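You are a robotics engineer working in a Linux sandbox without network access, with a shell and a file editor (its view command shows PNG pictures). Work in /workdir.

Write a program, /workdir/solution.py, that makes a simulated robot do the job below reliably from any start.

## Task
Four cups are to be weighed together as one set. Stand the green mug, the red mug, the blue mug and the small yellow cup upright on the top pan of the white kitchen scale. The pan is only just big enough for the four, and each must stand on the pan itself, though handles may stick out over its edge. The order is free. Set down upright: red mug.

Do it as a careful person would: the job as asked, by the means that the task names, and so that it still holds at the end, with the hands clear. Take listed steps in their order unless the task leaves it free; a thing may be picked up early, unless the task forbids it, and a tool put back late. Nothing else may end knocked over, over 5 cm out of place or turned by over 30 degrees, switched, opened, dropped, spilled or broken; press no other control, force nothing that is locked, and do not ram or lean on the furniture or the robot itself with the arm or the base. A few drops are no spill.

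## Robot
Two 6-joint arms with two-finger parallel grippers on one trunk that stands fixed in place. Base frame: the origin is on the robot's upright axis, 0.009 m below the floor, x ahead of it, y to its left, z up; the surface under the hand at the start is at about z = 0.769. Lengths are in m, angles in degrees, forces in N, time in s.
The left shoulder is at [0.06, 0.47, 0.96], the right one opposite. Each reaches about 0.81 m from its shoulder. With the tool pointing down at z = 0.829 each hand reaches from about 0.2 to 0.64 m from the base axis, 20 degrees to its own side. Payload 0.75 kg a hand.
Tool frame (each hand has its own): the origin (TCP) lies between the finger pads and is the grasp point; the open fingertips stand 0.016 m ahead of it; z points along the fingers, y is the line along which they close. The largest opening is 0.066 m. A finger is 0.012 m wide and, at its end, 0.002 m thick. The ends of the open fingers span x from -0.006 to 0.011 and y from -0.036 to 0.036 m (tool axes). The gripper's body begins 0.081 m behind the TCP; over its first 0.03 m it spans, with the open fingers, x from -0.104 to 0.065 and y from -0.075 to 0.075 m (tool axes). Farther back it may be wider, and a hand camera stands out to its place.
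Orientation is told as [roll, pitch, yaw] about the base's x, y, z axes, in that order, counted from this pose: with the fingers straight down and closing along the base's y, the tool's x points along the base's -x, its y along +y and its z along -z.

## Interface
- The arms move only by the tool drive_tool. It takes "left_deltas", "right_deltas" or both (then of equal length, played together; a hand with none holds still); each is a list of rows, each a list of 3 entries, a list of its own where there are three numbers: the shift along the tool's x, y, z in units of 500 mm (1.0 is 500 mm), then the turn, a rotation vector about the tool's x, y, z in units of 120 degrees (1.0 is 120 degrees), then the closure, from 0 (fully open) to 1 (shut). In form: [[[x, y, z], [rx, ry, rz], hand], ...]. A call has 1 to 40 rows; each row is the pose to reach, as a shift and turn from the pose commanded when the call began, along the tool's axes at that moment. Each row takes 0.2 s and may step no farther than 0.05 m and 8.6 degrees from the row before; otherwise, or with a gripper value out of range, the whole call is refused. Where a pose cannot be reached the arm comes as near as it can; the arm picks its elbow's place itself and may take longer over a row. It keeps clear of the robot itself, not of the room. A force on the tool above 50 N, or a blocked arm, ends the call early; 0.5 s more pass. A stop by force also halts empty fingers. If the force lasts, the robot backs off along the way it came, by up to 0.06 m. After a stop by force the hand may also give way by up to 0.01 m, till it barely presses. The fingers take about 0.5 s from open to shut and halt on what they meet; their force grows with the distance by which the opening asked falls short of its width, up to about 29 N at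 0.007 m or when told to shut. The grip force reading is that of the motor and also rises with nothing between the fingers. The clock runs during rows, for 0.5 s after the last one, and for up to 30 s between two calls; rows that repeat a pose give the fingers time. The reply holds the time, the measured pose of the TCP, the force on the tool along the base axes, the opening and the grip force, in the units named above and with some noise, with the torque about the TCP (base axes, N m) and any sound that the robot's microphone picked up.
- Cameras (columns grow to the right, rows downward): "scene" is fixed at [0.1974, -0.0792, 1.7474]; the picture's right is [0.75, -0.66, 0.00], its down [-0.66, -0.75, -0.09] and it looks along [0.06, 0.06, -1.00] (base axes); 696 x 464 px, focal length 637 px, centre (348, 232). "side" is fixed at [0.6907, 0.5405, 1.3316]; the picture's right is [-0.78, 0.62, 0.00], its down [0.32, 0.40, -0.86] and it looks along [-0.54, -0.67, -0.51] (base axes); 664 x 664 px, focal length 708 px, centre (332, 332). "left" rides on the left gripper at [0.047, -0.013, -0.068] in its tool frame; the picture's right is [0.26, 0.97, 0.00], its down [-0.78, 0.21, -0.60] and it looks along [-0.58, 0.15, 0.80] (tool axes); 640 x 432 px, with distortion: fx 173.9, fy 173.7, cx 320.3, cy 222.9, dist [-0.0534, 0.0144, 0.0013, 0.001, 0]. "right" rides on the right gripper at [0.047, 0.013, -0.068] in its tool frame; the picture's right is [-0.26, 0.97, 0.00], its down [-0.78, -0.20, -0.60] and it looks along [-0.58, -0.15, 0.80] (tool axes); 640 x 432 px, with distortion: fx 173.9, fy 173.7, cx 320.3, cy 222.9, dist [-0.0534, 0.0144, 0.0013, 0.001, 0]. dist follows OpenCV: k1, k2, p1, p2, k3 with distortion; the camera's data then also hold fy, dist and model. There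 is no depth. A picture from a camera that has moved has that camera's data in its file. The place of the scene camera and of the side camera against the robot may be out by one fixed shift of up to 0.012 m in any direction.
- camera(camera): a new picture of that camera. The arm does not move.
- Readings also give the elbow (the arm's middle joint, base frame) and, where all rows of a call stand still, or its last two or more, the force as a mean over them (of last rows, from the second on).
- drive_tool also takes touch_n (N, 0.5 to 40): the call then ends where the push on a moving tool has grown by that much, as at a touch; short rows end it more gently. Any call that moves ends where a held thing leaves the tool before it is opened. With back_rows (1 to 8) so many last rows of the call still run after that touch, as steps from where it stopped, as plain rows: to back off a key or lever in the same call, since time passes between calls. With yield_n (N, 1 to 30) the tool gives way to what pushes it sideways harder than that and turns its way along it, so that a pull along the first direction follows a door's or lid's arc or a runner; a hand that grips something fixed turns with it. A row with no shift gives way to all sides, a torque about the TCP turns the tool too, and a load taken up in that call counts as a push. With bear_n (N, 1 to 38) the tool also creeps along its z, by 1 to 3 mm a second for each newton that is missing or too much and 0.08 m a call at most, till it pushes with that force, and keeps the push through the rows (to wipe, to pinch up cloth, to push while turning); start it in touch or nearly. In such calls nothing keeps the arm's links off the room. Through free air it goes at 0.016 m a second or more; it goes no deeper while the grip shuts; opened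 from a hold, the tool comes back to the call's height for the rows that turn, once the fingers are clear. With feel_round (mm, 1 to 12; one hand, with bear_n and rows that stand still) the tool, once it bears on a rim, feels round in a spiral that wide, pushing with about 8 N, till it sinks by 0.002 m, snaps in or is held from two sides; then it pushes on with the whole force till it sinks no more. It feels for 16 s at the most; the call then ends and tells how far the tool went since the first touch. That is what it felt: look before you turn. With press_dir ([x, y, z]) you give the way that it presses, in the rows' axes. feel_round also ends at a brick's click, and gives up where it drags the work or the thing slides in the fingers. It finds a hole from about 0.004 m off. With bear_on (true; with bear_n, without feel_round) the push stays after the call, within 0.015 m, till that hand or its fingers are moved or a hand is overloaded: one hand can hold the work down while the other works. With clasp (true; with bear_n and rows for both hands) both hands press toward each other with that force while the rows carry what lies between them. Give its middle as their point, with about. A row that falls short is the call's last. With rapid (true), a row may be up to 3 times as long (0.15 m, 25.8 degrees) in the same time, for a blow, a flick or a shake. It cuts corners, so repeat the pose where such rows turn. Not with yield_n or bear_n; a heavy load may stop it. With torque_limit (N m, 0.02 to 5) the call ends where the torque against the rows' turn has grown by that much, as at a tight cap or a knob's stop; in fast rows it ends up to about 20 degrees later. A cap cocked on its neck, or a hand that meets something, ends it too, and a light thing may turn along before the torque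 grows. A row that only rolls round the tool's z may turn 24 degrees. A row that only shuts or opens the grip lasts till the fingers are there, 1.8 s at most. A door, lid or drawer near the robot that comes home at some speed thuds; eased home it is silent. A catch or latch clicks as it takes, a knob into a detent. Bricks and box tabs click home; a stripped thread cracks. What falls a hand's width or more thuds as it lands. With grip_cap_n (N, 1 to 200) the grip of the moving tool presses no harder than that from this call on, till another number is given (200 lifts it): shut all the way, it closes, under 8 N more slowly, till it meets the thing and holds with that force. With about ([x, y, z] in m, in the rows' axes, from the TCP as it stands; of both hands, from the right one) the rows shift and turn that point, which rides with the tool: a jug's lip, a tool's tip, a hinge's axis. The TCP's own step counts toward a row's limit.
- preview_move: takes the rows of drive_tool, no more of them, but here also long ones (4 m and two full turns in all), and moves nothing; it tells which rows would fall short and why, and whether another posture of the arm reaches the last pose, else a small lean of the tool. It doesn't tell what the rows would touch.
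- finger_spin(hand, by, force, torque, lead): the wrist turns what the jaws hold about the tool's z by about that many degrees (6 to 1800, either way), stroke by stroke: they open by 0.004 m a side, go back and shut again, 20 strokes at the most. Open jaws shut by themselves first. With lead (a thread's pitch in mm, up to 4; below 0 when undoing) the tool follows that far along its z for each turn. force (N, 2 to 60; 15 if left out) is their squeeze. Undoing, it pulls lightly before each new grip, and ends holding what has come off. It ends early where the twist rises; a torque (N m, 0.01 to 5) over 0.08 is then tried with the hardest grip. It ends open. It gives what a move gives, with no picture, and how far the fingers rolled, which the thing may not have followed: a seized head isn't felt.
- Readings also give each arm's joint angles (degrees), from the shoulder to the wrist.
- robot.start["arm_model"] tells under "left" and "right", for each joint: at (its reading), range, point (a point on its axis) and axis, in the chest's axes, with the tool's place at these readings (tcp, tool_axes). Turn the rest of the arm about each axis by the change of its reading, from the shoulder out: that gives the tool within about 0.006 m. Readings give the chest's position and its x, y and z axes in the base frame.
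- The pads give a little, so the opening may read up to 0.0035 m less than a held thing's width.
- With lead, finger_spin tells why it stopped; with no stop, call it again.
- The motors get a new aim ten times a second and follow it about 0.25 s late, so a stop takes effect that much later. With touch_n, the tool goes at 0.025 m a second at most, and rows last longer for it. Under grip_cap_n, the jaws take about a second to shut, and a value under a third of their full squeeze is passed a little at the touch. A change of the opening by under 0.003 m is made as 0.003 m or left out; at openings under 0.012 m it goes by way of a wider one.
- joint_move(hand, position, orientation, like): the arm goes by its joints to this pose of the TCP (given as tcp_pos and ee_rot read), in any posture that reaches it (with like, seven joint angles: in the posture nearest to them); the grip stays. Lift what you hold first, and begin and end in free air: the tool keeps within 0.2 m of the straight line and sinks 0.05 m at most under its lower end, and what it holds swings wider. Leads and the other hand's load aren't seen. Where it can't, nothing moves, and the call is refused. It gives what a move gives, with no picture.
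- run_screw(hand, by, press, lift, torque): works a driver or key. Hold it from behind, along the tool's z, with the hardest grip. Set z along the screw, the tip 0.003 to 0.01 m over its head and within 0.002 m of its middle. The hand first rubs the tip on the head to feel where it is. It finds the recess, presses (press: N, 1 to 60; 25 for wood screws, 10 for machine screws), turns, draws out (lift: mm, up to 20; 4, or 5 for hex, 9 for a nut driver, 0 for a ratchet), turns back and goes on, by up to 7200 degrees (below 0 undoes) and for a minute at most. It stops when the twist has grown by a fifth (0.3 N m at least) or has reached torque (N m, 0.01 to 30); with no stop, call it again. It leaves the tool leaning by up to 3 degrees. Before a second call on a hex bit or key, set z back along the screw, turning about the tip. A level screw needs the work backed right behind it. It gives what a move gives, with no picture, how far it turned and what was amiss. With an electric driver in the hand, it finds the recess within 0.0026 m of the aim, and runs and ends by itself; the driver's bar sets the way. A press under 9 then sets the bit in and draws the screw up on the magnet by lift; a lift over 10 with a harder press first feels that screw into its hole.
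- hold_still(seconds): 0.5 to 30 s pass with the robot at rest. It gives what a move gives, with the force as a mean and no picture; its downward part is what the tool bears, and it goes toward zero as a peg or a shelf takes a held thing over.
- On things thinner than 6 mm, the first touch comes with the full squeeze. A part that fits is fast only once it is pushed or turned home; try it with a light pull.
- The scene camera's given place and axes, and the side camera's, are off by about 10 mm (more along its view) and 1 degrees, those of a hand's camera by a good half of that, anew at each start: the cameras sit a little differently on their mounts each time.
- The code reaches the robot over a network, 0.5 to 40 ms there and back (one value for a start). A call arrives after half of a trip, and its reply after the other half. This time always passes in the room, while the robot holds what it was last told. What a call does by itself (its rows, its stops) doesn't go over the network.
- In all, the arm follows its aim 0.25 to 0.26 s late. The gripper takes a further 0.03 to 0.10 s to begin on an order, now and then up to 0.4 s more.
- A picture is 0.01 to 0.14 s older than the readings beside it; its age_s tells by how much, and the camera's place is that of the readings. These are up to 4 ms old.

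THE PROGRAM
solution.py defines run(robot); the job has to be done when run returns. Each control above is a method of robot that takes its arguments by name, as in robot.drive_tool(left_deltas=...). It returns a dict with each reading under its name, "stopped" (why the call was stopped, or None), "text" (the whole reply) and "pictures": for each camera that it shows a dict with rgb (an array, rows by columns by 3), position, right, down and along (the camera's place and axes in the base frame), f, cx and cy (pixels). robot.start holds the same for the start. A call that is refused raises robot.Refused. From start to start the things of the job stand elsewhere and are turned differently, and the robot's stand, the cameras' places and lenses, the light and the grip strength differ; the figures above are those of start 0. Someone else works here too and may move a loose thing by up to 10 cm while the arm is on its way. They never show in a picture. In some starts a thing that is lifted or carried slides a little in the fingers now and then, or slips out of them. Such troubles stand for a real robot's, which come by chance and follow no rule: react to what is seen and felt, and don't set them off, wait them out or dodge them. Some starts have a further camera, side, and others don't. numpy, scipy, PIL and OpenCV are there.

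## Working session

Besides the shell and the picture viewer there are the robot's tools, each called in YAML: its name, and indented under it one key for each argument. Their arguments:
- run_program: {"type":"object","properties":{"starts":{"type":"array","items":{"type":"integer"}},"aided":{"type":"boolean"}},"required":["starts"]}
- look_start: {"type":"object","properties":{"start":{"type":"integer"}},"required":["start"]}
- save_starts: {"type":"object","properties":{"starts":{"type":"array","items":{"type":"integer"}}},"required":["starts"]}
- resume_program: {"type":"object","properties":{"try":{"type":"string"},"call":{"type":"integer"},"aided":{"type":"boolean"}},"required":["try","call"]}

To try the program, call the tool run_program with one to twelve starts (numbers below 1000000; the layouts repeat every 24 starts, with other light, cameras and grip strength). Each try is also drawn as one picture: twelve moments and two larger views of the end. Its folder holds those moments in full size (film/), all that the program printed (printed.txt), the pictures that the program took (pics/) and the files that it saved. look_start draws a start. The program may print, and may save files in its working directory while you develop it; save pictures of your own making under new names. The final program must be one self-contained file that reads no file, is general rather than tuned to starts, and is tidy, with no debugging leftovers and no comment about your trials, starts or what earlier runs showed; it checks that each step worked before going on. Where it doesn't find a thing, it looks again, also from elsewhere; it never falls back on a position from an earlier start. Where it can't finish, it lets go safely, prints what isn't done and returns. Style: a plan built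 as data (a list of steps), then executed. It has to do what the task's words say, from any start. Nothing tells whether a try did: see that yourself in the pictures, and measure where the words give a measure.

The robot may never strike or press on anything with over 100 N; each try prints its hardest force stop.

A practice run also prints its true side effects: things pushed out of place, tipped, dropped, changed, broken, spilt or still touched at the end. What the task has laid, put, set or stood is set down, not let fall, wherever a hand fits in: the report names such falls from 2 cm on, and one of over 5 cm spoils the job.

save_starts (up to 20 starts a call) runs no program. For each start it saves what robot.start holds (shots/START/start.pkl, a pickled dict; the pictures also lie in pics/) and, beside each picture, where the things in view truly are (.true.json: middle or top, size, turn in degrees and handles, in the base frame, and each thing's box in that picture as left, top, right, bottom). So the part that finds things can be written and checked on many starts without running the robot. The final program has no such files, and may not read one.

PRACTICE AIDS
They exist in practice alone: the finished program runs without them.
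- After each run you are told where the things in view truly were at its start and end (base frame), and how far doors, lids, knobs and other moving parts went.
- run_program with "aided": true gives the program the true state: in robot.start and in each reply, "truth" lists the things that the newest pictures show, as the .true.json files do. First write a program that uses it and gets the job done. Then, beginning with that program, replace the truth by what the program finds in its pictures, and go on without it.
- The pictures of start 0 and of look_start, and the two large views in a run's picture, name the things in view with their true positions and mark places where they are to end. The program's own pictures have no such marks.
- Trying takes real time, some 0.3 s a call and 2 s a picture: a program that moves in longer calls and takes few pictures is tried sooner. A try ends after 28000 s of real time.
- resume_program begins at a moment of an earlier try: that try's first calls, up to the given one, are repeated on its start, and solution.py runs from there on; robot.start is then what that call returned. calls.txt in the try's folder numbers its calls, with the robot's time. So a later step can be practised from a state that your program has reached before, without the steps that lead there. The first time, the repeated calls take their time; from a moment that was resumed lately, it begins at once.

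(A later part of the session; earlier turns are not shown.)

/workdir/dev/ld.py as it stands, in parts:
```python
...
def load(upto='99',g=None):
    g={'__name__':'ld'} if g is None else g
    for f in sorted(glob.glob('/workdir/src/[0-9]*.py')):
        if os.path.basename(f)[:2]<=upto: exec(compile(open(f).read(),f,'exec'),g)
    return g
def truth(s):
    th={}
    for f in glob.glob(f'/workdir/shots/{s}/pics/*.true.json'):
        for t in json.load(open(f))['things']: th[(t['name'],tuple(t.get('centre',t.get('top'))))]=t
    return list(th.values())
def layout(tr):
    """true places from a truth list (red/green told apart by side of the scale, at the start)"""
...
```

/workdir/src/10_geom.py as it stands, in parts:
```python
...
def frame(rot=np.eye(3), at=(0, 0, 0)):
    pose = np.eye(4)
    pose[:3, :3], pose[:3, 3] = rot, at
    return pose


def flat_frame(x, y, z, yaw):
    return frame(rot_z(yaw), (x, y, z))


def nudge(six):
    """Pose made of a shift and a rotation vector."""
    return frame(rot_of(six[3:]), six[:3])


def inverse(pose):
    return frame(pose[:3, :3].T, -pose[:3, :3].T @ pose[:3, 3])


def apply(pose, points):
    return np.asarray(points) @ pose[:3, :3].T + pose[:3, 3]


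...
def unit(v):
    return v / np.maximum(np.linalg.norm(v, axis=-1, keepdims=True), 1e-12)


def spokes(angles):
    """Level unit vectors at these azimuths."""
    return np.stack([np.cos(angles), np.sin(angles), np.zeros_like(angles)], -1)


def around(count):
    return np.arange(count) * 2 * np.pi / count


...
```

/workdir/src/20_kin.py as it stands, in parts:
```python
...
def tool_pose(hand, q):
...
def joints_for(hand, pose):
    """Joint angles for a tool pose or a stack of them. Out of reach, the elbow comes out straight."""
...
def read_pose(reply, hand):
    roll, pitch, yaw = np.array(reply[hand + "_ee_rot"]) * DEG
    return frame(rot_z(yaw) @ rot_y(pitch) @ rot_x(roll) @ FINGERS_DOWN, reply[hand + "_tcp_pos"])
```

```bash
cd /workdir/src; cat > 30_shapes.py <<'E'
# ----------------------------------------------------------------------------------------------
# The shapes of the things and of the hand, each in its own frame
# ----------------------------------------------------------------------------------------------

@dataclass(frozen=True)
class CupShape:
    height: float
    top_radius: float
    base_radius: float      # of the outer wall, carried on down to the ground
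    foot_rounding: float
    wall: float
    is_mug: bool            # mugs have a handle and are white inside
    grip_depth: float       # of the grasp point under the rim

    def radius_at(self, z):
        return self.base_radius + (self.top_radius - self.base_radius) * z / self.height

    @property
    def taper(self):
        return np.arctan2(self.top_radius - self.base_radius, self.height)


MUG = CupShape(0.095, 0.039, 0.039, 0.006, 0.004, True, 0.010)
SMALL_CUP = CupShape(0.050, 0.036, 0.028, 0.004, 0.0015, False, 0.006)
CUPS = {"green": MUG, "red": MUG, "blue": MUG, "yellow": SMALL_CUP}
GLAZE_EDGE = (0.0375, 0.0948)       # radius and height of the circle where a mug's white meets its colour
HANDLE = np.array([[0.037 + 0.035 * np.sin(a), 0, 0.054 + 0.029 * np.cos(a)] for a in np.linspace(0.15, 3.0, 11)])
HANDLE_RADIUS = 0.0065

TABLE_HEIGHT = 0.761                # nominal; the cameras find the true one
MAT_HALF, MAT_CORNER, MAT_TOP = np.array([0.225, 0.300]), 0.012, 0.003
GRID_HALF, GRID_PITCH = np.array([0.200, 0.275]), 0.010
PLATE_HALF, PLATE_CORNER, PLATE_TOP, PLATE_THICKNESS = np.array([0.085, 0.110]), 0.018, 0.021, 0.004
PAN_MIDDLE, PAN_HALF = np.array([0.0, 0.018]), np.array([0.073, 0.070])     # the plate less its display end
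TARE_BUTTON = np.array([0.055, -0.086])

# A finger along the tool's z: its edges in x, and its thickness outward from the pad.
FINGER_Z = [-0.100, -0.058, -0.046, -0.038, 0.000, 0.016]
FINGER_X_LOW = [-0.028, -0.028, -0.025, -0.022, -0.011, -0.005]
FINGER_X_HIGH = [0.022, 0.023, 0.023, 0.018, 0.009, 0.005]
FINGER_THICK = [0.025, 0.025, 0.023, 0.020, 0.007, 0.002]
# Two straight edges of a finger that its hand's camera sees against the room.
FINGER_EDGES = np.array([[[-0.003, 0.001, 0.012], [-0.024, 0.0065, -0.048]],
                         [[0.006, 0.003, 0.012], [0.016, 0.017, -0.030]]])


@dataclass
class Contour:
    """Points on an edge of a thing, with the edge's direction and the side that is outside."""
    points: np.ndarray
    along: np.ndarray
    outward: np.ndarray
    kind: str               # the colour map that drops from inside to outside


def rounded_rectangle(half, corner, spacing):
    """Points on the outline, and the outward normals there."""
    points, normals = [], []
    for k, signs in enumerate([(1, 1, 0), (-1, 1, 0), (-1, -1, 0), (1, -1, 0)]):
        middle = np.append(half - corner, 0) * signs
        arc = spokes(k * np.pi / 2 + np.arange(0, np.pi / 2, spacing / corner))
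        run = np.arange(0, 2 * (half[k % 2] - corner), spacing)[:, None]
        side = spokes(np.array([(k + 1) * np.pi / 2]))
        points += [middle + corner * arc, middle + corner * side + run * np.cross(UP, side)]
        normals += [arc, side + 0 * run]
    return np.vstack(points), np.vstack(normals)


PLATE_OUTLINE = rounded_rectangle(PLATE_HALF, PLATE_CORNER, 0.003)
MAT_OUTLINE = rounded_rectangle(MAT_HALF, MAT_CORNER, 0.008)


def slab_contour(outline, top, thickness, eye, kind):
    points, normals = outline
    facing = ((eye - points) * normals).sum(1) > 0
    return Contour(points + np.outer(top - thickness * facing, UP), np.cross(UP, normals), normals, kind)


def grid_contour():
    """The lines printed on the mat, one point between each two crossings."""
    points, along = [], []
    for axis in (0, 1):
        lines = [np.arange(-h, h + 1e-6, GRID_PITCH) for h in GRID_HALF]
        lines[axis] = lines[axis][:-1] + GRID_PITCH / 2
        points.append(np.array([(x, y, MAT_TOP) for x in lines[0] for y in lines[1]]))
        along.append(np.tile(np.eye(3)[axis], (len(points[-1]), 1)))
    return Contour(np.vstack(points), np.vstack(along), np.cross(np.vstack(along), UP), "grid")


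GRID = grid_contour()


def cup_contours(name, eye):
    """The outline of a cup as seen from the eye, and a mug's white rim."""
    shape = CUPS[name]
    radial = spokes(around(90))
    tangent = np.cross(UP, radial)
    normal = radial * np.cos(shape.taper) - UP * np.sin(shape.taper)
    facing = ((eye - shape.base_radius * radial) * normal).sum(1) > 0

    def rounded_edge(keep, rounding, z, side):
        middle = (shape.radius_at(z) - rounding) * radial[keep] + z * UP
        sight = unit(eye - middle)
        out = side * unit(np.cross(tangent[keep], sight))
        return Contour(middle + rounding * out, tangent[keep], out, name)

    contours = [rounded_edge(facing, shape.foot_rounding, shape.foot_rounding, 1)]
    contours[0].outward *= np.sign((contours[0].outward * (radial[facing] - UP)).sum(1))[:, None]
    contours[0].points = ((shape.radius_at(shape.foot_rounding) - shape.foot_rounding) * radial[facing]
                          + shape.foot_rounding * (UP + contours[0].outward))
    if shape.is_mug:
        contours.append(Contour(GLAZE_EDGE[0] * radial + GLAZE_EDGE[1] * UP, tangent, radial, "white"))
    else:
        far = ~facing
        contours.append(Contour(shape.top_radius * radial[far] + shape.height * UP, tangent[far], radial[far], name))
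    grazing = shape.radius_at(eye[2]) / max(np.hypot(*eye[:2]), 1e-9)
    if grazing < 0.97:
        z = np.arange(shape.foot_rounding + 0.002, shape.height - 0.003, 0.003)[:, None]
        for side in (-1, 1):
            out = spokes(np.arctan2(eye[1], eye[0]) + side * np.arccos(grazing))
            contours.append(Contour(shape.radius_at(z) * out + z * UP, UP + np.tan(shape.taper) * out + 0 * z,
                                    out + 0 * z, name))
    return contours


def finger_contours(opening):
    contours, shares = [], np.linspace(0, 1, 20)[:, None]
    for side, ((start, end), x_out) in itertools.product((-1, 1), zip(FINGER_EDGES, (-1, 1))):
        mirror = np.array([1, side, 1])
        points = (start + shares * (end - start) + [0, opening / 2, 0]) * mirror
        contours.append(Contour(points, unit(end - start) * mirror + 0 * shares,
                                np.array([x_out, x_out, 0]) * mirror + 0 * shares, "dark"))
    return contours


def behind_body(shape, eye, points, margin):
    """Which points a cup's body hides from the eye."""
    ray = points - eye
    climb = np.where(np.abs(ray[:, 2]) < 1e-9, 1e-9, ray[:, 2])
    ends = np.sort([(0 - eye[2]) / climb, (shape.height + margin - eye[2]) / climb], 0)
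    first, last = np.maximum(ends[0], 0), np.minimum(ends[1], 1)
    nearest = np.clip(-(ray[:, :2] @ eye[:2]) / np.maximum((ray[:, :2] ** 2).sum(1), 1e-12), first, last)
    hidden = np.zeros(len(points), bool)
    for share in (first, nearest, last):
        at = eye + share[:, None] * ray
        hidden |= np.hypot(at[:, 0], at[:, 1]) < shape.radius_at(at[:, 2]) + margin
    return hidden & (first < last)


def behind_handle(eye, points, margin, reach=1.0):
    """Which points the handle hides; with reach over 1, also those that have it close behind them."""
    ray, to_bar = points - eye, HANDLE - eye
    shares = np.clip(ray @ to_bar.T / (ray ** 2).sum(1)[:, None], 0, reach)
    gaps = np.linalg.norm(shares[..., None] * ray[:, None] - to_bar, axis=-1)
    return gaps.min(1) < HANDLE_RADIUS + margin


def behind_plate(eye, points, margin):
    share = np.clip((PLATE_TOP - eye[2]) / np.minimum(points[:, 2] - eye[2], -1e-9), 0, 1)
    crossing = eye + share[:, None] * (points - eye)
    return (points[:, 2] < PLATE_TOP - 0.01) & ((np.abs(crossing[:, :2]) < PLATE_HALF + margin).all(1)
                                                | (np.abs(points[:, :2]) < PLATE_HALF).all(1))


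def behind_fingers(opening, eye, points, margin):
    ray = points - eye
    length = np.linalg.norm(ray, axis=1, keepdims=True)
    depth = np.minimum(np.arange(0.02, 0.125, 0.003), length)
    x, y, z = np.moveaxis(eye + (depth / length)[..., None] * ray[:, None], -1, 0)
    out = np.abs(y) - opening / 2
    return ((z < FINGER_Z[-1] + margin) & (out > -margin) & (out < np.interp(z, FINGER_Z, FINGER_THICK) + margin)
            & (x > np.interp(z, FINGER_Z, FINGER_X_LOW) - margin)
            & (x < np.interp(z, FINGER_Z, FINGER_X_HIGH) + margin)).any(1)

E
python3 - <<'E'
import re
s=open('/workdir/src/30_shapes.py').read()
a=s.index('    def rounded_edge'); b=s.index('    if shape.is_mug:\n        contours.append(Contour(GLAZE')
s=s[:a].rstrip('\n')+'''
    rounding = shape.foot_rounding
    core = (shape.radius_at(rounding) - rounding) * radial[facing] + rounding * UP
    out = unit(np.cross(tangent[facing], core - eye))
    out *= np.sign((out * (radial[facing] - UP)).sum(1))[:, None]
    contours = [Contour(core + rounding * out, tangent[facing], out, name)]
'''+s[b:]
open('/workdir/src/30_shapes.py','w').write(s)
E
cat > 40_view.py <<'E'
# ----------------------------------------------------------------------------------------------
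# Pictures
# ----------------------------------------------------------------------------------------------

# Hue of each colour, and how far off it still counts fully, and at all (degrees).
HUES = {"red": (3, 17, 30), "green": (105, 25, 48), "blue": (220, 18, 35), "yellow": (43, 16, 32),
        "mat": (169, 22, 40)}
# The drop of a colour map across an edge that leaves no doubt.
CLEAR_DROP = {"red": 0.25, "green": 0.2, "blue": 0.2, "yellow": 0.18, "mat": 0.25, "white": 0.6, "dark": 0.5}


def camera_pose(picture):
    u, _, v = np.linalg.svd(np.array([picture["right"], picture["down"], picture["along"]]).T)
    return frame(u @ v, picture["position"])


class View:
    """A picture with its lens, its camera's place as told, and maps of how much each colour shows."""

    def __init__(self, camera, picture, opening=FULL_OPENING):
        self.camera, self.opening = camera, opening
        self.told_pose = camera_pose(picture)
        self.focal = np.array([picture["f"], picture.get("fy", picture["f"])])
        self.centre = np.array([picture["cx"], picture["cy"]]) - 0.5
        self.lens = picture.get("dist", np.zeros(5))
        self.rgb = np.asarray(picture["rgb"], np.float32)
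        self.size = np.array(self.rgb.shape[1::-1])
        smooth = cv2.GaussianBlur(self.rgb, (0, 0), 0.7)
        high, low = smooth.max(2), smooth.min(2)
        hue = cv2.cvtColor(smooth / 255, cv2.COLOR_RGB2HSV)[..., 0]
        self.saturation = (high - low) / (high + 10)
        self.maps = {"white": np.log(low + 15), "dark": -np.log(high + 15)}
        for name, (middle, full, none) in HUES.items():
            off = np.abs((hue - middle + 180) % 360 - 180)
            self.maps[name] = self.saturation * np.clip((none - off) / (none - full), 0, 1)

    def pixels(self, points):
        """Where points, given in the camera's frame, fall in the picture."""
        depth = np.maximum(points[..., 2], 1e-3)
        x, y = np.clip(points[..., 0] / depth, -4, 4), np.clip(points[..., 1] / depth, -4, 4)
        k1, k2, p1, p2, k3 = self.lens
        r2 = x * x + y * y
        bulge = 1 + r2 * (k1 + r2 * (k2 + r2 * k3))
        return np.stack([x * bulge + 2 * p1 * x * y + p2 * (r2 + 2 * x * x),
                         y * bulge + 2 * p2 * x * y + p1 * (r2 + 2 * y * y)], -1) * self.focal + self.centre

    def holds(self, pixels, border=4):
        return ((pixels > border) & (pixels < self.size - 1 - border)).all(-1)

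    @staticmethod
    def sample(image, pixels):
        """The image's values at a two-dimensional array of pixels."""
        return cv2.remap(image, pixels.astype(np.float32), None, cv2.INTER_LINEAR, borderMode=cv2.BORDER_REPLICATE)

    def profiles(self, image, pixels, normals, offsets, width):
        """The image across each edge point, averaged over a short stretch of the edge."""
        lines = pixels[:, None] + offsets[:, None] * normals[:, None]
        sideways = (normals[:, ::-1] * (1, -1) * np.reshape(width, (-1, 1)))[:, None]
        return sum(self.sample(image, lines + k * sideways) for k in (-1, -0.5, 0, 0.5, 1)) / 5

    def find_edges(self, kind, pixels, normals, reach, cell):
        """Along each normal, within its reach, the offset of the best edge of this kind and its quality (0 to 1)."""
        steps = int(2 * reach.max()) + 7
        offsets = np.arange(-steps, steps + 1) / 2
        if kind == "grid":
            colour = self.profiles(self.rgb, pixels, normals, offsets, 0.3 * cell).mean(2)
            mat = self.profiles(self.maps["mat"], pixels, normals, offsets, 0.3 * cell)
            colour = np.log(cv2.GaussianBlur(colour, (5, 1), 1.0) + 15)
            sharp = colour - (np.roll(colour, 5, 1) + np.roll(colour, -5, 1)) / 2
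            quality = np.clip(sharp / 0.1, 0, 1) * (np.minimum(np.roll(mat, 5, 1), np.roll(mat, -5, 1)) > 0.15)
        else:
            colour = self.profiles(self.rgb, pixels, normals, offsets, 1.5)
            level = self.profiles(self.maps[kind], pixels, normals, offsets, 1.5)
            sharp = np.linalg.norm(np.roll(colour, 2, 1) - np.roll(colour, -2, 1), axis=2)
            inside = np.maximum(np.roll(level, 4, 1), np.roll(level, 2, 1))
            outside = np.minimum(np.roll(level, -4, 1), np.roll(level, -2, 1))
            quality = np.clip((inside - outside) / CLEAR_DROP[kind], 0, 1) * sharp / (sharp + 12)
        before, after = np.roll(sharp, 1, 1), np.roll(sharp, -1, 1)
        quality = quality * ((sharp >= before) & (sharp > after) & (np.abs(offsets) <= reach[:, None]))
        at = np.arange(len(pixels)), np.argmax(quality * (1 - 0.3 * (offsets / reach[:, None]) ** 2), 1)
        bend = np.minimum(before[at] - 2 * sharp[at] + after[at], -1e-6)
        return offsets[at[1]] + np.clip((before[at] - after[at]) / bend, -1, 1) / 4, quality[at]

E
cat > 50_world.py <<'E'
# ----------------------------------------------------------------------------------------------
# What is known: one Gaussian belief over the places of the things and the errors of the robot's
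# joints and cameras. Each picture refines it by laying the things' outlines on its edges.
# ----------------------------------------------------------------------------------------------

SCENE_CAMERA_DOUBT = [0.012] * 3 + [1.0 * DEG] * 3
MOUNT_DOUBT = [0.005] * 3 + [0.6 * DEG] * 3
JOINT_DOUBT = np.array([1.5, 1.5, 1.5, 2.5, 2.5, 2.5]) * DEG
JOINT_PLAY = np.array([0.5, 0.3, 0.3, 0.8, 0.8, 1.0]) * DEG
EDGE_NOISE = 1.2        # pixels; generous, as neighbouring points err alike
BLOCKS = {"table": 1, "mat": 3, "scale": 3, **{name: 3 for name in CUPS}, "held": 6, "scene": 6, "bloom": 1,
          **{hand + part: 6 for hand in HANDS for part in (" joints", " mount")}}
SPAN = {name: slice(end - size, end) for (name, size), end in zip(BLOCKS.items(), np.cumsum(list(BLOCKS.values())))}


@dataclass
class Hold:
    """A cup in a hand, and its pose in the tool's frame as the grasp was meant."""
    cup: str
    hand: str
    pose: np.ndarray


class World:
    def __init__(self, start):
        size = sum(BLOCKS.values())
        self.state, self.spread = np.zeros(size), np.eye(size) * 1e-12
        self.found = set()
        self.hold = None
        self.ground = {name: 0.0 for name in CUPS}      # height over the table of what each cup stands on
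        self.told_mount, self.read_joints = {}, {}
        self.reset("table", [TABLE_HEIGHT], 0.012)
        self.reset("scene", 0, SCENE_CAMERA_DOUBT)
        for hand in HANDS:
            self.reset(hand + " joints", 0, JOINT_DOUBT)
            self.reset(hand + " mount", 0, MOUNT_DOUBT)
            self.told_mount[hand] = inverse(read_pose(start, hand)) @ camera_pose(start["pictures"][hand])
            self.read_joints[hand] = joints_for(hand, read_pose(start, hand))

    def __getitem__(self, name):
        return self.state[SPAN[name]]

    def reset(self, name, value, doubt):
        self.state[SPAN[name]] = value
        self.spread[SPAN[name], :] = self.spread[:, SPAN[name]] = 0
        self.loosen(name, doubt)

    def loosen(self, name, doubt):
        self.spread[SPAN[name], SPAN[name]] += np.eye(BLOCKS[name]) * np.square(doubt)

    def arm_moved(self, hand, joints):
        """Takes a new reading; play and sag make the joints' errors drift with the way gone."""
        way = np.abs(joints - self.read_joints[hand])
        self.loosen(hand + " joints", np.hypot(np.minimum(way, JOINT_PLAY), 0.01 * way))
        self.read_joints[hand] = joints

    # Poses, by the belief or by a trial state

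    def tool(self, hand, state=None):
        state = self.state if state is None else state
        return tool_pose(hand, self.read_joints[hand] + state[SPAN[hand + " joints"]])

    def pose(self, name, state=None):
        """Pose of a thing or a hand. The mat's and the scale's frames lie on the table, a cup's in its base."""
        state = self.state if state is None else state
        if name in HANDS:
            return self.tool(name, state)
        if self.hold and name == self.hold.cup:
            return self.tool(self.hold.hand, state) @ self.hold.pose @ nudge(state[SPAN["held"]])
        x, y, yaw = state[SPAN[name]]
        return flat_frame(x, y, state[SPAN["table"]][0] + self.ground.get(name, 0), yaw)

    def eye(self, view, state=None):
        """True pose of the view's camera."""
        state = self.state if state is None else state
        if view.camera in HANDS:
            return self.tool(view.camera, state) @ self.told_mount[view.camera] @ nudge(state[SPAN[view.camera + " mount"]])
        return view.told_pose @ nudge(state[SPAN["scene"]])

    def ground_at(self, xy):
        for name, half, top in (("scale", PLATE_HALF, PLATE_TOP), ("mat", MAT_HALF + 0.02, MAT_TOP)):
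            if name in self.found and (np.abs(apply(inverse(self.pose(name)), [*xy, 0])[:2]) < half).all():
                return top
        return 0.0

    # Laying outlines on a picture

    def hidden(self, view, points, owner=None, margin=0.003):
        """Which points (base frame) the cups, the scale or the fingers hide from the view's camera."""
        eye, hidden = self.eye(view)[:3, 3], np.zeros(len(points), bool)
        for name in self.found - {"mat"} | {view.camera} & set(HANDS):
            back = inverse(self.pose(name))
            own_eye, own_points = apply(back, eye), apply(back, points)
            if name in HANDS:
                hidden |= behind_fingers(view.opening, own_eye, own_points, margin)
            elif name == "scale":
                hidden |= behind_plate(own_eye, own_points, margin)
            else:
                if name != owner:
                    hidden |= behind_body(CUPS[name], own_eye, own_points, margin)
                if CUPS[name].is_mug:
                    hidden |= behind_handle(own_eye, own_points, margin, 1.6 if name == owner else 1.0)
        return hidden

    def outlines(self, view, with_grid):
        """The contours that the view should show, as pairs of a thing's name and a contour."""
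        camera = self.eye(view)
        for name in sorted(self.found):
            pose = self.pose(name)
            eye = apply(inverse(pose), camera[:3, 3])
            if name == "scale":
                contours = [slab_contour(PLATE_OUTLINE, PLATE_TOP, PLATE_THICKNESS, eye, "white")]
            elif name == "mat":
                contours = [slab_contour(MAT_OUTLINE, MAT_TOP, MAT_TOP, eye, "mat")] + [GRID] * with_grid
            else:
                contours = cup_contours(name, eye)
            for contour in contours:
                keep = np.flatnonzero(view.holds(view.pixels(apply(inverse(camera) @ pose, contour.points))))
                if contour is GRID:
                    keep = keep[np.argsort(np.linalg.norm(contour.points[keep] - eye, axis=1))[:1800:3]]
                keep = keep[~self.hidden(view, apply(pose, contour.points[keep]), name)]
                if len(keep):
                    yield name, Contour(contour.points[keep], contour.along[keep], contour.outward[keep], contour.kind)
        if view.camera in HANDS and view.opening > 0.05:
            for contour in finger_contours(view.opening):
                yield view.camera, contour

    def seen_poses(self, view, state):
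        back = inverse(self.eye(view, state))
        return {name: back @ self.pose(name, state) for name in self.found | {view.camera} & set(HANDS)}

    def match(self, view, spread, least_reach, with_grid):
        """Finds the edges near the outlines. Gives, per point, the offset in pixels, how that depends on
        the state, the edge's quality, the reach searched and the thing's name."""
        poses = self.seen_poses(view, self.state)
        trials = [self.seen_poses(view, self.state + 1e-6 * step) for step in np.eye(len(self.state))]
        slopes = {name: np.array([trial[name] - pose for trial in trials]) / 1e-6 for name, pose in poses.items()}
        rows = []
        for name, contour in self.outlines(view, with_grid):
            pose = poses[name]
            points = apply(pose, contour.points)
            pixels = view.pixels(points)
            lens = np.stack([view.pixels(points + 1e-6 * axis) - pixels for axis in np.eye(3)], -1) / 1e-6
            along, outward = (np.einsum("nij,nj->ni", lens, v @ pose[:3, :3].T) for v in (contour.along, contour.outward))
            normals = unit(along[:, ::-1] * (1, -1))
            across = (normals * outward).sum(1)
            normals *= np.where(across < 0, -1, 1)[:, None]
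            pull = np.einsum("ni,nij->nj", normals, lens)
            slope = np.einsum("ni,kij,nj->nk", pull, slopes[name][:, :3], np.c_[contour.points, np.ones(len(pull))],
                              optimize=True)
            slope[:, SPAN["bloom"]] = {"white": 1, "dark": -1}.get(contour.kind, 0)
            reach = np.clip(3 * np.sqrt(((slope @ spread) * slope).sum(1)), least_reach, 40)
            pixels = pixels + normals * (slope[:, SPAN["bloom"]] * self["bloom"])
            keep = view.holds(pixels)
            if contour.kind == "grid":
                reach = np.minimum(reach, 0.4 * GRID_PITCH * np.abs(across))
                keep &= GRID_PITCH * np.abs(across) > 6
            if keep.any():
                cell = GRID_PITCH * np.linalg.norm(along[keep], axis=1)
                offset, quality = view.find_edges(contour.kind, pixels[keep], normals[keep], reach[keep], cell)
                rows.append((offset, slope[keep], quality, reach[keep], np.full(keep.sum(), name)))
                self.debug.append((name, contour.kind, pixels[keep], normals[keep], offset, quality))
        return [np.concatenate(part) for part in zip(*rows)]

    def refine(self, view):
        """Updates the belief by a picture. Gives, for each thing, how many of its outline's points
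        should show and the share of them that lie on an edge."""
        self.reset("bloom", 0, 0.4)
        prior, stiffness = self.state.copy(), np.linalg.inv(self.spread)
        spread, information = self.spread, stiffness
        for shrink, least_reach, with_grid in ((1, 6, 0), (0.6, 6, 0), (0.3, 5, 0), (0.1, 4, 0), (0, 3, 0), (0, 3, 1), (0, 2.5, 1)):
            self.debug = []
            matches = self.match(view, shrink ** 2 * self.spread + spread * (shrink < 1), least_reach, with_grid)
            if not matches:
                return {}
            offset, slope, quality, reach, names = matches
            step = np.zeros_like(prior)
            for tolerance in (0.7, 0.5, 0.35, 0.25, 0.2, 0.2):
                miss = offset - slope @ step
                weight = (quality > 0.25) * quality / (1 + (miss / (tolerance * reach + 0.2)) ** 2) ** 2
                weight /= EDGE_NOISE ** 2 + (0.1 * reach) ** 2
                information = stiffness + slope.T @ (weight[:, None] * slope)
                step = np.linalg.solve(information, slope.T @ (weight * offset) + stiffness @ (prior - self.state))
            self.state = self.state + step
            spread = np.linalg.inv(information)
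        self.spread = (spread + spread.T) / 2
        on_edge = (quality > 0.25) & (np.abs(offset - slope @ step) < 1.2)
        return {name: (int((names == name).sum()), on_edge[names == name].mean()) for name in set(names.tolist())}

E
cat > /workdir/dev/viz.py <<'E'
import cv2, numpy as np
def draw(view,dbg,sc=2,gamma=0.7):
    im=cv2.resize((255*(view.rgb[:,:,::-1]/255)**gamma).astype(np.uint8),None,fx=sc,fy=sc,interpolation=cv2.INTER_CUBIC)
    for name,kind,px,n,off,q in dbg:
        for p,nn,o,qq in zip(px,n,off,q):
            c=(0,0,255) if qq<=.25 else (0,255,255) if abs(o)>1.2 else (255,0,255) if kind!='grid' else (255,255,255)
            cv2.circle(im,tuple(np.round(((p+.5)*sc-.5)*16).astype(int)),16,c,-1,cv2.LINE_AA,4)
    return im
E
cat > /workdir/dev/a8.py <<'E'
import sys; sys.path.insert(0,'/workdir/dev')
from ld import *; load('50',globals()); from viz import *
np.set_printoptions(linewidth=200,precision=2,suppress=True)
s=int(sys.argv[1])
st=pickle.load(open(f'/workdir/shots/{s}/start.pkl','rb')); L=layout(truth(s))
log=pickle.load(open(f'/workdir/runs/006_start{s}/log.pkl','rb'))
W=World(st); W.reset('table',L['table'],.0005)
for k in ['mat','scale',*CUPS]: W.reset(k,L[k],[.001,.001,.01]); W.found.add(k)
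ims=[]
for e in log:
    if 'pic' not in e: continue
    h=e['hand']; v=View(h,e['pic'],e['read'][h+'_opening']); t=time.time()
    q=joints_for(h,v.told_pose@inverse(W.told_mount[h])); W.arm_moved(h,q)
    r=W.refine(v)
    print(h[0],(q/DEG).round().astype(int),W[h+' joints']/DEG,(W[h+' mount']*[1e3,1e3,1e3,57,57,57]).round(1),W['bloom'],' '.join(f'{k[0]}{n}:{x:.2f}' for k,(n,x) in sorted(r.items())),round(time.time()-t,1))
    ims.append(draw(v,W.debug,1.4))
cv2.imwrite('/workdir/dev/p.png',np.vstack([np.hstack([ims[int(i)] for i in sys.argv[2+2*k:4+2*k]]) for k in range(2)]))
E
cd /workdir; export OMP_NUM_THREADS=1; python3 dev/a8.py 12 0 6 9 26
```

```text
l [-27  -9 100   3  65  -7] [ 1.    1.61 -0.34 -1.07  1.19  0.24] [ -2.1   3.3 -24.5   0.1  -0.1  -0.5] [0.18] l80:0.97 m229:0.85 s254:0.99 0.2
l [-27  -9 100   3  65  -7] [ 0.99  1.72 -0.59 -1.07  1.38  0.26] [ -2.1   3.3 -24.5   0.2  -0.1  -0.5] [0.2] m234:0.85 s254:0.99 0.2
l [-27  -9 100   3  65  -7] [ 0.99  1.74 -0.65 -1.07  1.42  0.29] [ -2.1   3.3 -24.6   0.2  -0.   -0.5] [0.2] m233:0.91 s254:0.99 0.2
l [-27  -9 100   3  65  -7] [ 1.    1.76 -0.68 -1.07  1.44  0.3 ] [ -2.1   3.3 -24.6   0.2  -0.   -0.5] [0.2] m255:0.89 s254:0.99 0.2
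l [-27  -8 100   3  65  -7] [ 0.99  1.83 -0.69 -1.03  1.36  0.29] [ -2.2   3.6 -25.1   0.2  -0.1  -0.6] [0.19] l80:0.96 m237:0.86 s254:0.99 0.2
l [-52  24  84   7  67 -35] [ 1.12  1.38 -0.33 -0.48  1.44  0.2 ] [ -2.    3.7 -25.2   0.2  -0.2  -0.6] [0.16] b87:0.72 g64:0.53 l80:0.94 m214:0.85 s175:0.98 y65:0.74 0.2
l [-52  25  85   6  66 -31] [ 1.13  1.3  -0.22 -0.44  1.35  0.2 ] [ -2.    3.8 -25.4   0.3  -0.1  -0.6] [0.17] b106:0.61 g60:0.48 l80:0.93 m213:0.85 s167:0.98 y72:0.67 0.2
l [-52  10  87  -1  67  21] [ 1.18  1.49 -0.18 -1.05  1.25  0.63] [ -2.1   3.7 -25.4   0.2  -0.1  -0.6] [0.09] b97:0.71 l80:0.82 m334:0.81 s254:1.00 y90:0.47 0.2
l [-52   9  96  -6  67  18] [ 1.12  1.27  0.17 -1.01  1.08  0.77] [ -2.2   3.8 -25.4   0.3  -0.1  -0.7] [0.21] b69:0.67 g91:0.54 l80:0.93 m337:0.85 s205:1.00 y118:0.63 0.3
l [-36  10  87   1  74  32] [ 1.09  1.25  0.25 -0.96  0.73  0.55] [ -2.2   3.8 -25.4   0.3  -0.1  -0.7] [0.18] b9:0.89 g95:0.65 l80:0.96 m231:0.86 s156:1.00 y118:0.75 0.2
l [-36  22  89  -1  71  40] [ 0.92  1.14  0.11 -0.82  0.82  0.34] [ -2.2   3.8 -25.4   0.3  -0.1  -0.7] [0.23] g108:0.64 l80:0.79 m323:0.85 s162:1.00 y56:0.62 0.2
l [-65  20  79  -9  58  36] [ 0.81  1.41 -0.29 -0.88  1.34  0.39] [ -2.2   3.8 -25.4   0.3  -0.1  -0.7] [0.41] b173:0.54 l80:0.42 m150:0.71 r149:0.86 s164:1.00 0.2
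l [-58  26  76 -11  58  31] [ 1.16  1.46 -0.58 -1.45  1.67  1.06] [ -2.2   3.8 -25.4   0.3  -0.1  -0.7] [0.09] b169:0.55 l80:0.80 m145:0.77 r68:0.66 s215:0.96 0.2
l [-36  32  67  11  64 -55] [ 1.06  1.79 -1.29 -0.68  1.84  0.38] [ -2.5   3.7 -25.3   0.2   0.1  -0.7] [0.03] l80:0.97 m477:0.78 s50:0.94 0.2
l [-33  32  72  16  66 -54] [ 1.14  1.81 -1.3  -0.61  1.9   0.34] [ -2.5   3.7 -25.3   0.2   0.1  -0.7] [-0.01] l80:0.85 m436:0.72 s15:0.53 0.2
l [-39  50  36   2  93 -64] [ 0.91  1.65 -1.35 -0.64  2.32  0.44] [ -2.5   3.6 -25.2   0.2   0.1  -0.7] [0.01] g40:0.68 l80:0.89 m374:0.86 s117:0.95 0.2
l [-41  49  35   1  90 -72] [ 0.83  1.71 -1.39 -0.52  2.28  0.39] [ -2.5   3.6 -25.2   0.2   0.1  -0.7] [-0.02] g75:0.60 l80:0.86 m324:0.82 s146:0.84 y47:1.00 0.2
l [-22  25  69  -7  69  19] [ 0.79  2.01 -1.78 -1.04  2.27  0.41] [ -2.4   3.6 -25.2   0.2   0.   -0.7] [0.07] b14:0.00 l80:0.84 m290:0.93 s225:1.00 0.2
l [-24  32  73  -4  69  19] [ 0.94  1.98 -1.71 -1.15  2.29  0.59] [ -2.4   3.6 -25.2   0.2   0.   -0.7] [0.12] b11:0.00 l80:0.75 m310:0.87 s146:0.99 0.2
r [ 27  -9 100  -3  65   8] [-0.53  0.99  0.39  0.39 -0.81 -2.2 ] [ -1.7   3.2 -11.4   0.3   0.2  -0.1] [-0.28] m253:0.99 r80:0.88 s254:0.97 0.2
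r [ 27  -9 100  -3  65   8] [-0.55  1.    0.38  0.41 -0.8  -2.22] [ -1.8   3.2 -11.4   0.3   0.2  -0.1] [-0.26] m252:0.96 s254:0.96 0.2
r [ 27  -9 100  -3  65   8] [-0.56  1.02  0.35  0.42 -0.78 -2.24] [ -1.8   3.2 -11.4   0.3   0.2  -0.1] [-0.26] m232:0.93 s254:0.97 0.2
r [ 27  -9 100  -3  65   8] [-0.57  1.03  0.34  0.43 -0.77 -2.25] [ -1.8   3.2 -11.4   0.3   0.2  -0.1] [-0.25] m274:0.87 s254:0.96 0.2
r [ 27  -9 100  -3  65   8] [-0.56  1.03  0.38  0.39 -0.88 -2.2 ] [ -1.8   3.4 -11.7   0.3   0.2  -0.1] [-0.27] m246:0.99 r80:0.85 s254:0.96 0.2
r [ 51  12  97   0  62 -19] [-0.46  0.96  0.36  0.09 -0.65 -2.06] [ -1.8   3.5 -11.8   0.4   0.2  -0.1] [-0.25] b135:0.49 m388:0.90 r39:0.51 r80:0.97 s216:0.99 0.2
r [ 48   0  98  -1  64 -18] [-0.46  0.96  0.45  0.21 -0.8  -2.05] [ -1.9   3.5 -11.9   0.4   0.2  -0.1] [-0.17] b174:0.45 m306:0.90 r42:0.60 r80:0.96 s220:1.00 y25:1.00 0.2
r [59 33 64  4 74 -6] [-0.27  0.73  0.41  0.04 -0.47 -1.9 ] [ -1.9   3.6 -11.9   0.4   0.2  -0.1] [-0.32] b53:0.15 m250:0.82 r80:0.96 s211:1.00 y87:0.72 0.2
r [55 36 63  2 78 -9] [-0.36  0.65  0.48  0.03 -0.48 -1.93] [ -1.9   3.6 -11.9   0.4   0.2  -0.1] [-0.27] b62:0.23 m306:0.84 r80:0.97 s215:1.00 0.2
r [47 14 95  2 68 19] [-0.26  0.65  1.18 -0.13 -1.48 -1.45] [ -2.    3.6 -12.    0.4   0.3  -0.1] [-0.] b158:0.49 g14:0.00 m181:0.74 r57:0.98 r80:0.78 s121:0.95 y69:1.00 0.2
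r [47 15 94 -2 67 16] [-0.2   0.65  1.2  -0.31 -1.47 -1.17] [ -2.    3.6 -12.    0.4   0.3  -0.1] [-0.13] b170:0.40 g3:0.00 m221:0.80 r46:0.96 r80:0.91 s140:0.98 y70:0.97 0.2
r [38 49 43  3 92 16] [-0.22  0.44  0.58  0.18 -0.48 -2.04] [ -1.4   3.4 -11.9   0.3  -0.1  -0.1] [-0.36] m339:0.89 r80:0.99 s181:0.94 0.2
r [35 47 39 -1 92 13] [-0.35  0.52  0.53  0.33 -0.58 -2.09] [ -1.4   3.4 -11.9   0.3  -0.1  -0.1] [-0.24] m320:0.87 r80:0.94 s159:1.00 0.2
r [ 46   2 108 -13  59  73] [-0.35  0.67  0.98 -0.52 -1.33 -1.35] [ -1.5   3.5 -11.9   0.3  -0.   -0.1] [-0.21] m222:0.88 r45:0.80 r80:0.95 s157:0.97 0.2
r [ 44   6 112 -16  63  69] [-0.27  0.64  0.93 -0.75 -1.16 -1.01] [ -1.5   3.5 -12.    0.3   0.   -0.1] [-0.05] m195:0.94 r32:0.97 r80:0.95 s94:0.97 0.2
r [ 36  -4 111  -2  67  42] [-0.2   0.53  1.28 -0.03 -1.51 -1.66] [ -1.6   3.5 -12.    0.3   0.   -0.1] [-0.26] b73:0.30 m177:1.00 r120:0.62 r80:0.95 s190:0.96 0.2
r [ 33   1 106  -1  66  41] [-0.23  0.53  1.09 -0.04 -1.38 -1.71] [ -1.6   3.5 -12.    0.3   0.   -0.1] [-0.17] b14:0.00 m210:0.97 r79:0.75 r80:0.93 s191:0.96 0.2
r [ 62  41  55 -14  73  52] [-0.38  0.4   0.96 -0.29 -0.94 -1.7 ] [ -1.6   3.5 -12.    0.3   0.   -0.1] [-0.16] b70:0.24 g13:0.00 m255:0.91 r4:0.00 r80:0.88 s215:0.96 y50:1.00 0.2
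r [ 59  40  57 -10  70  45] [-0.37  0.52  0.81 -0.16 -0.93 -1.82] [ -1.6   3.5 -12.    0.3   0.   -0.1] [-0.25] b58:0.10 g18:0.06 m302:0.91 r80:0.93 s217:0.96 y49:1.00 0.2
```

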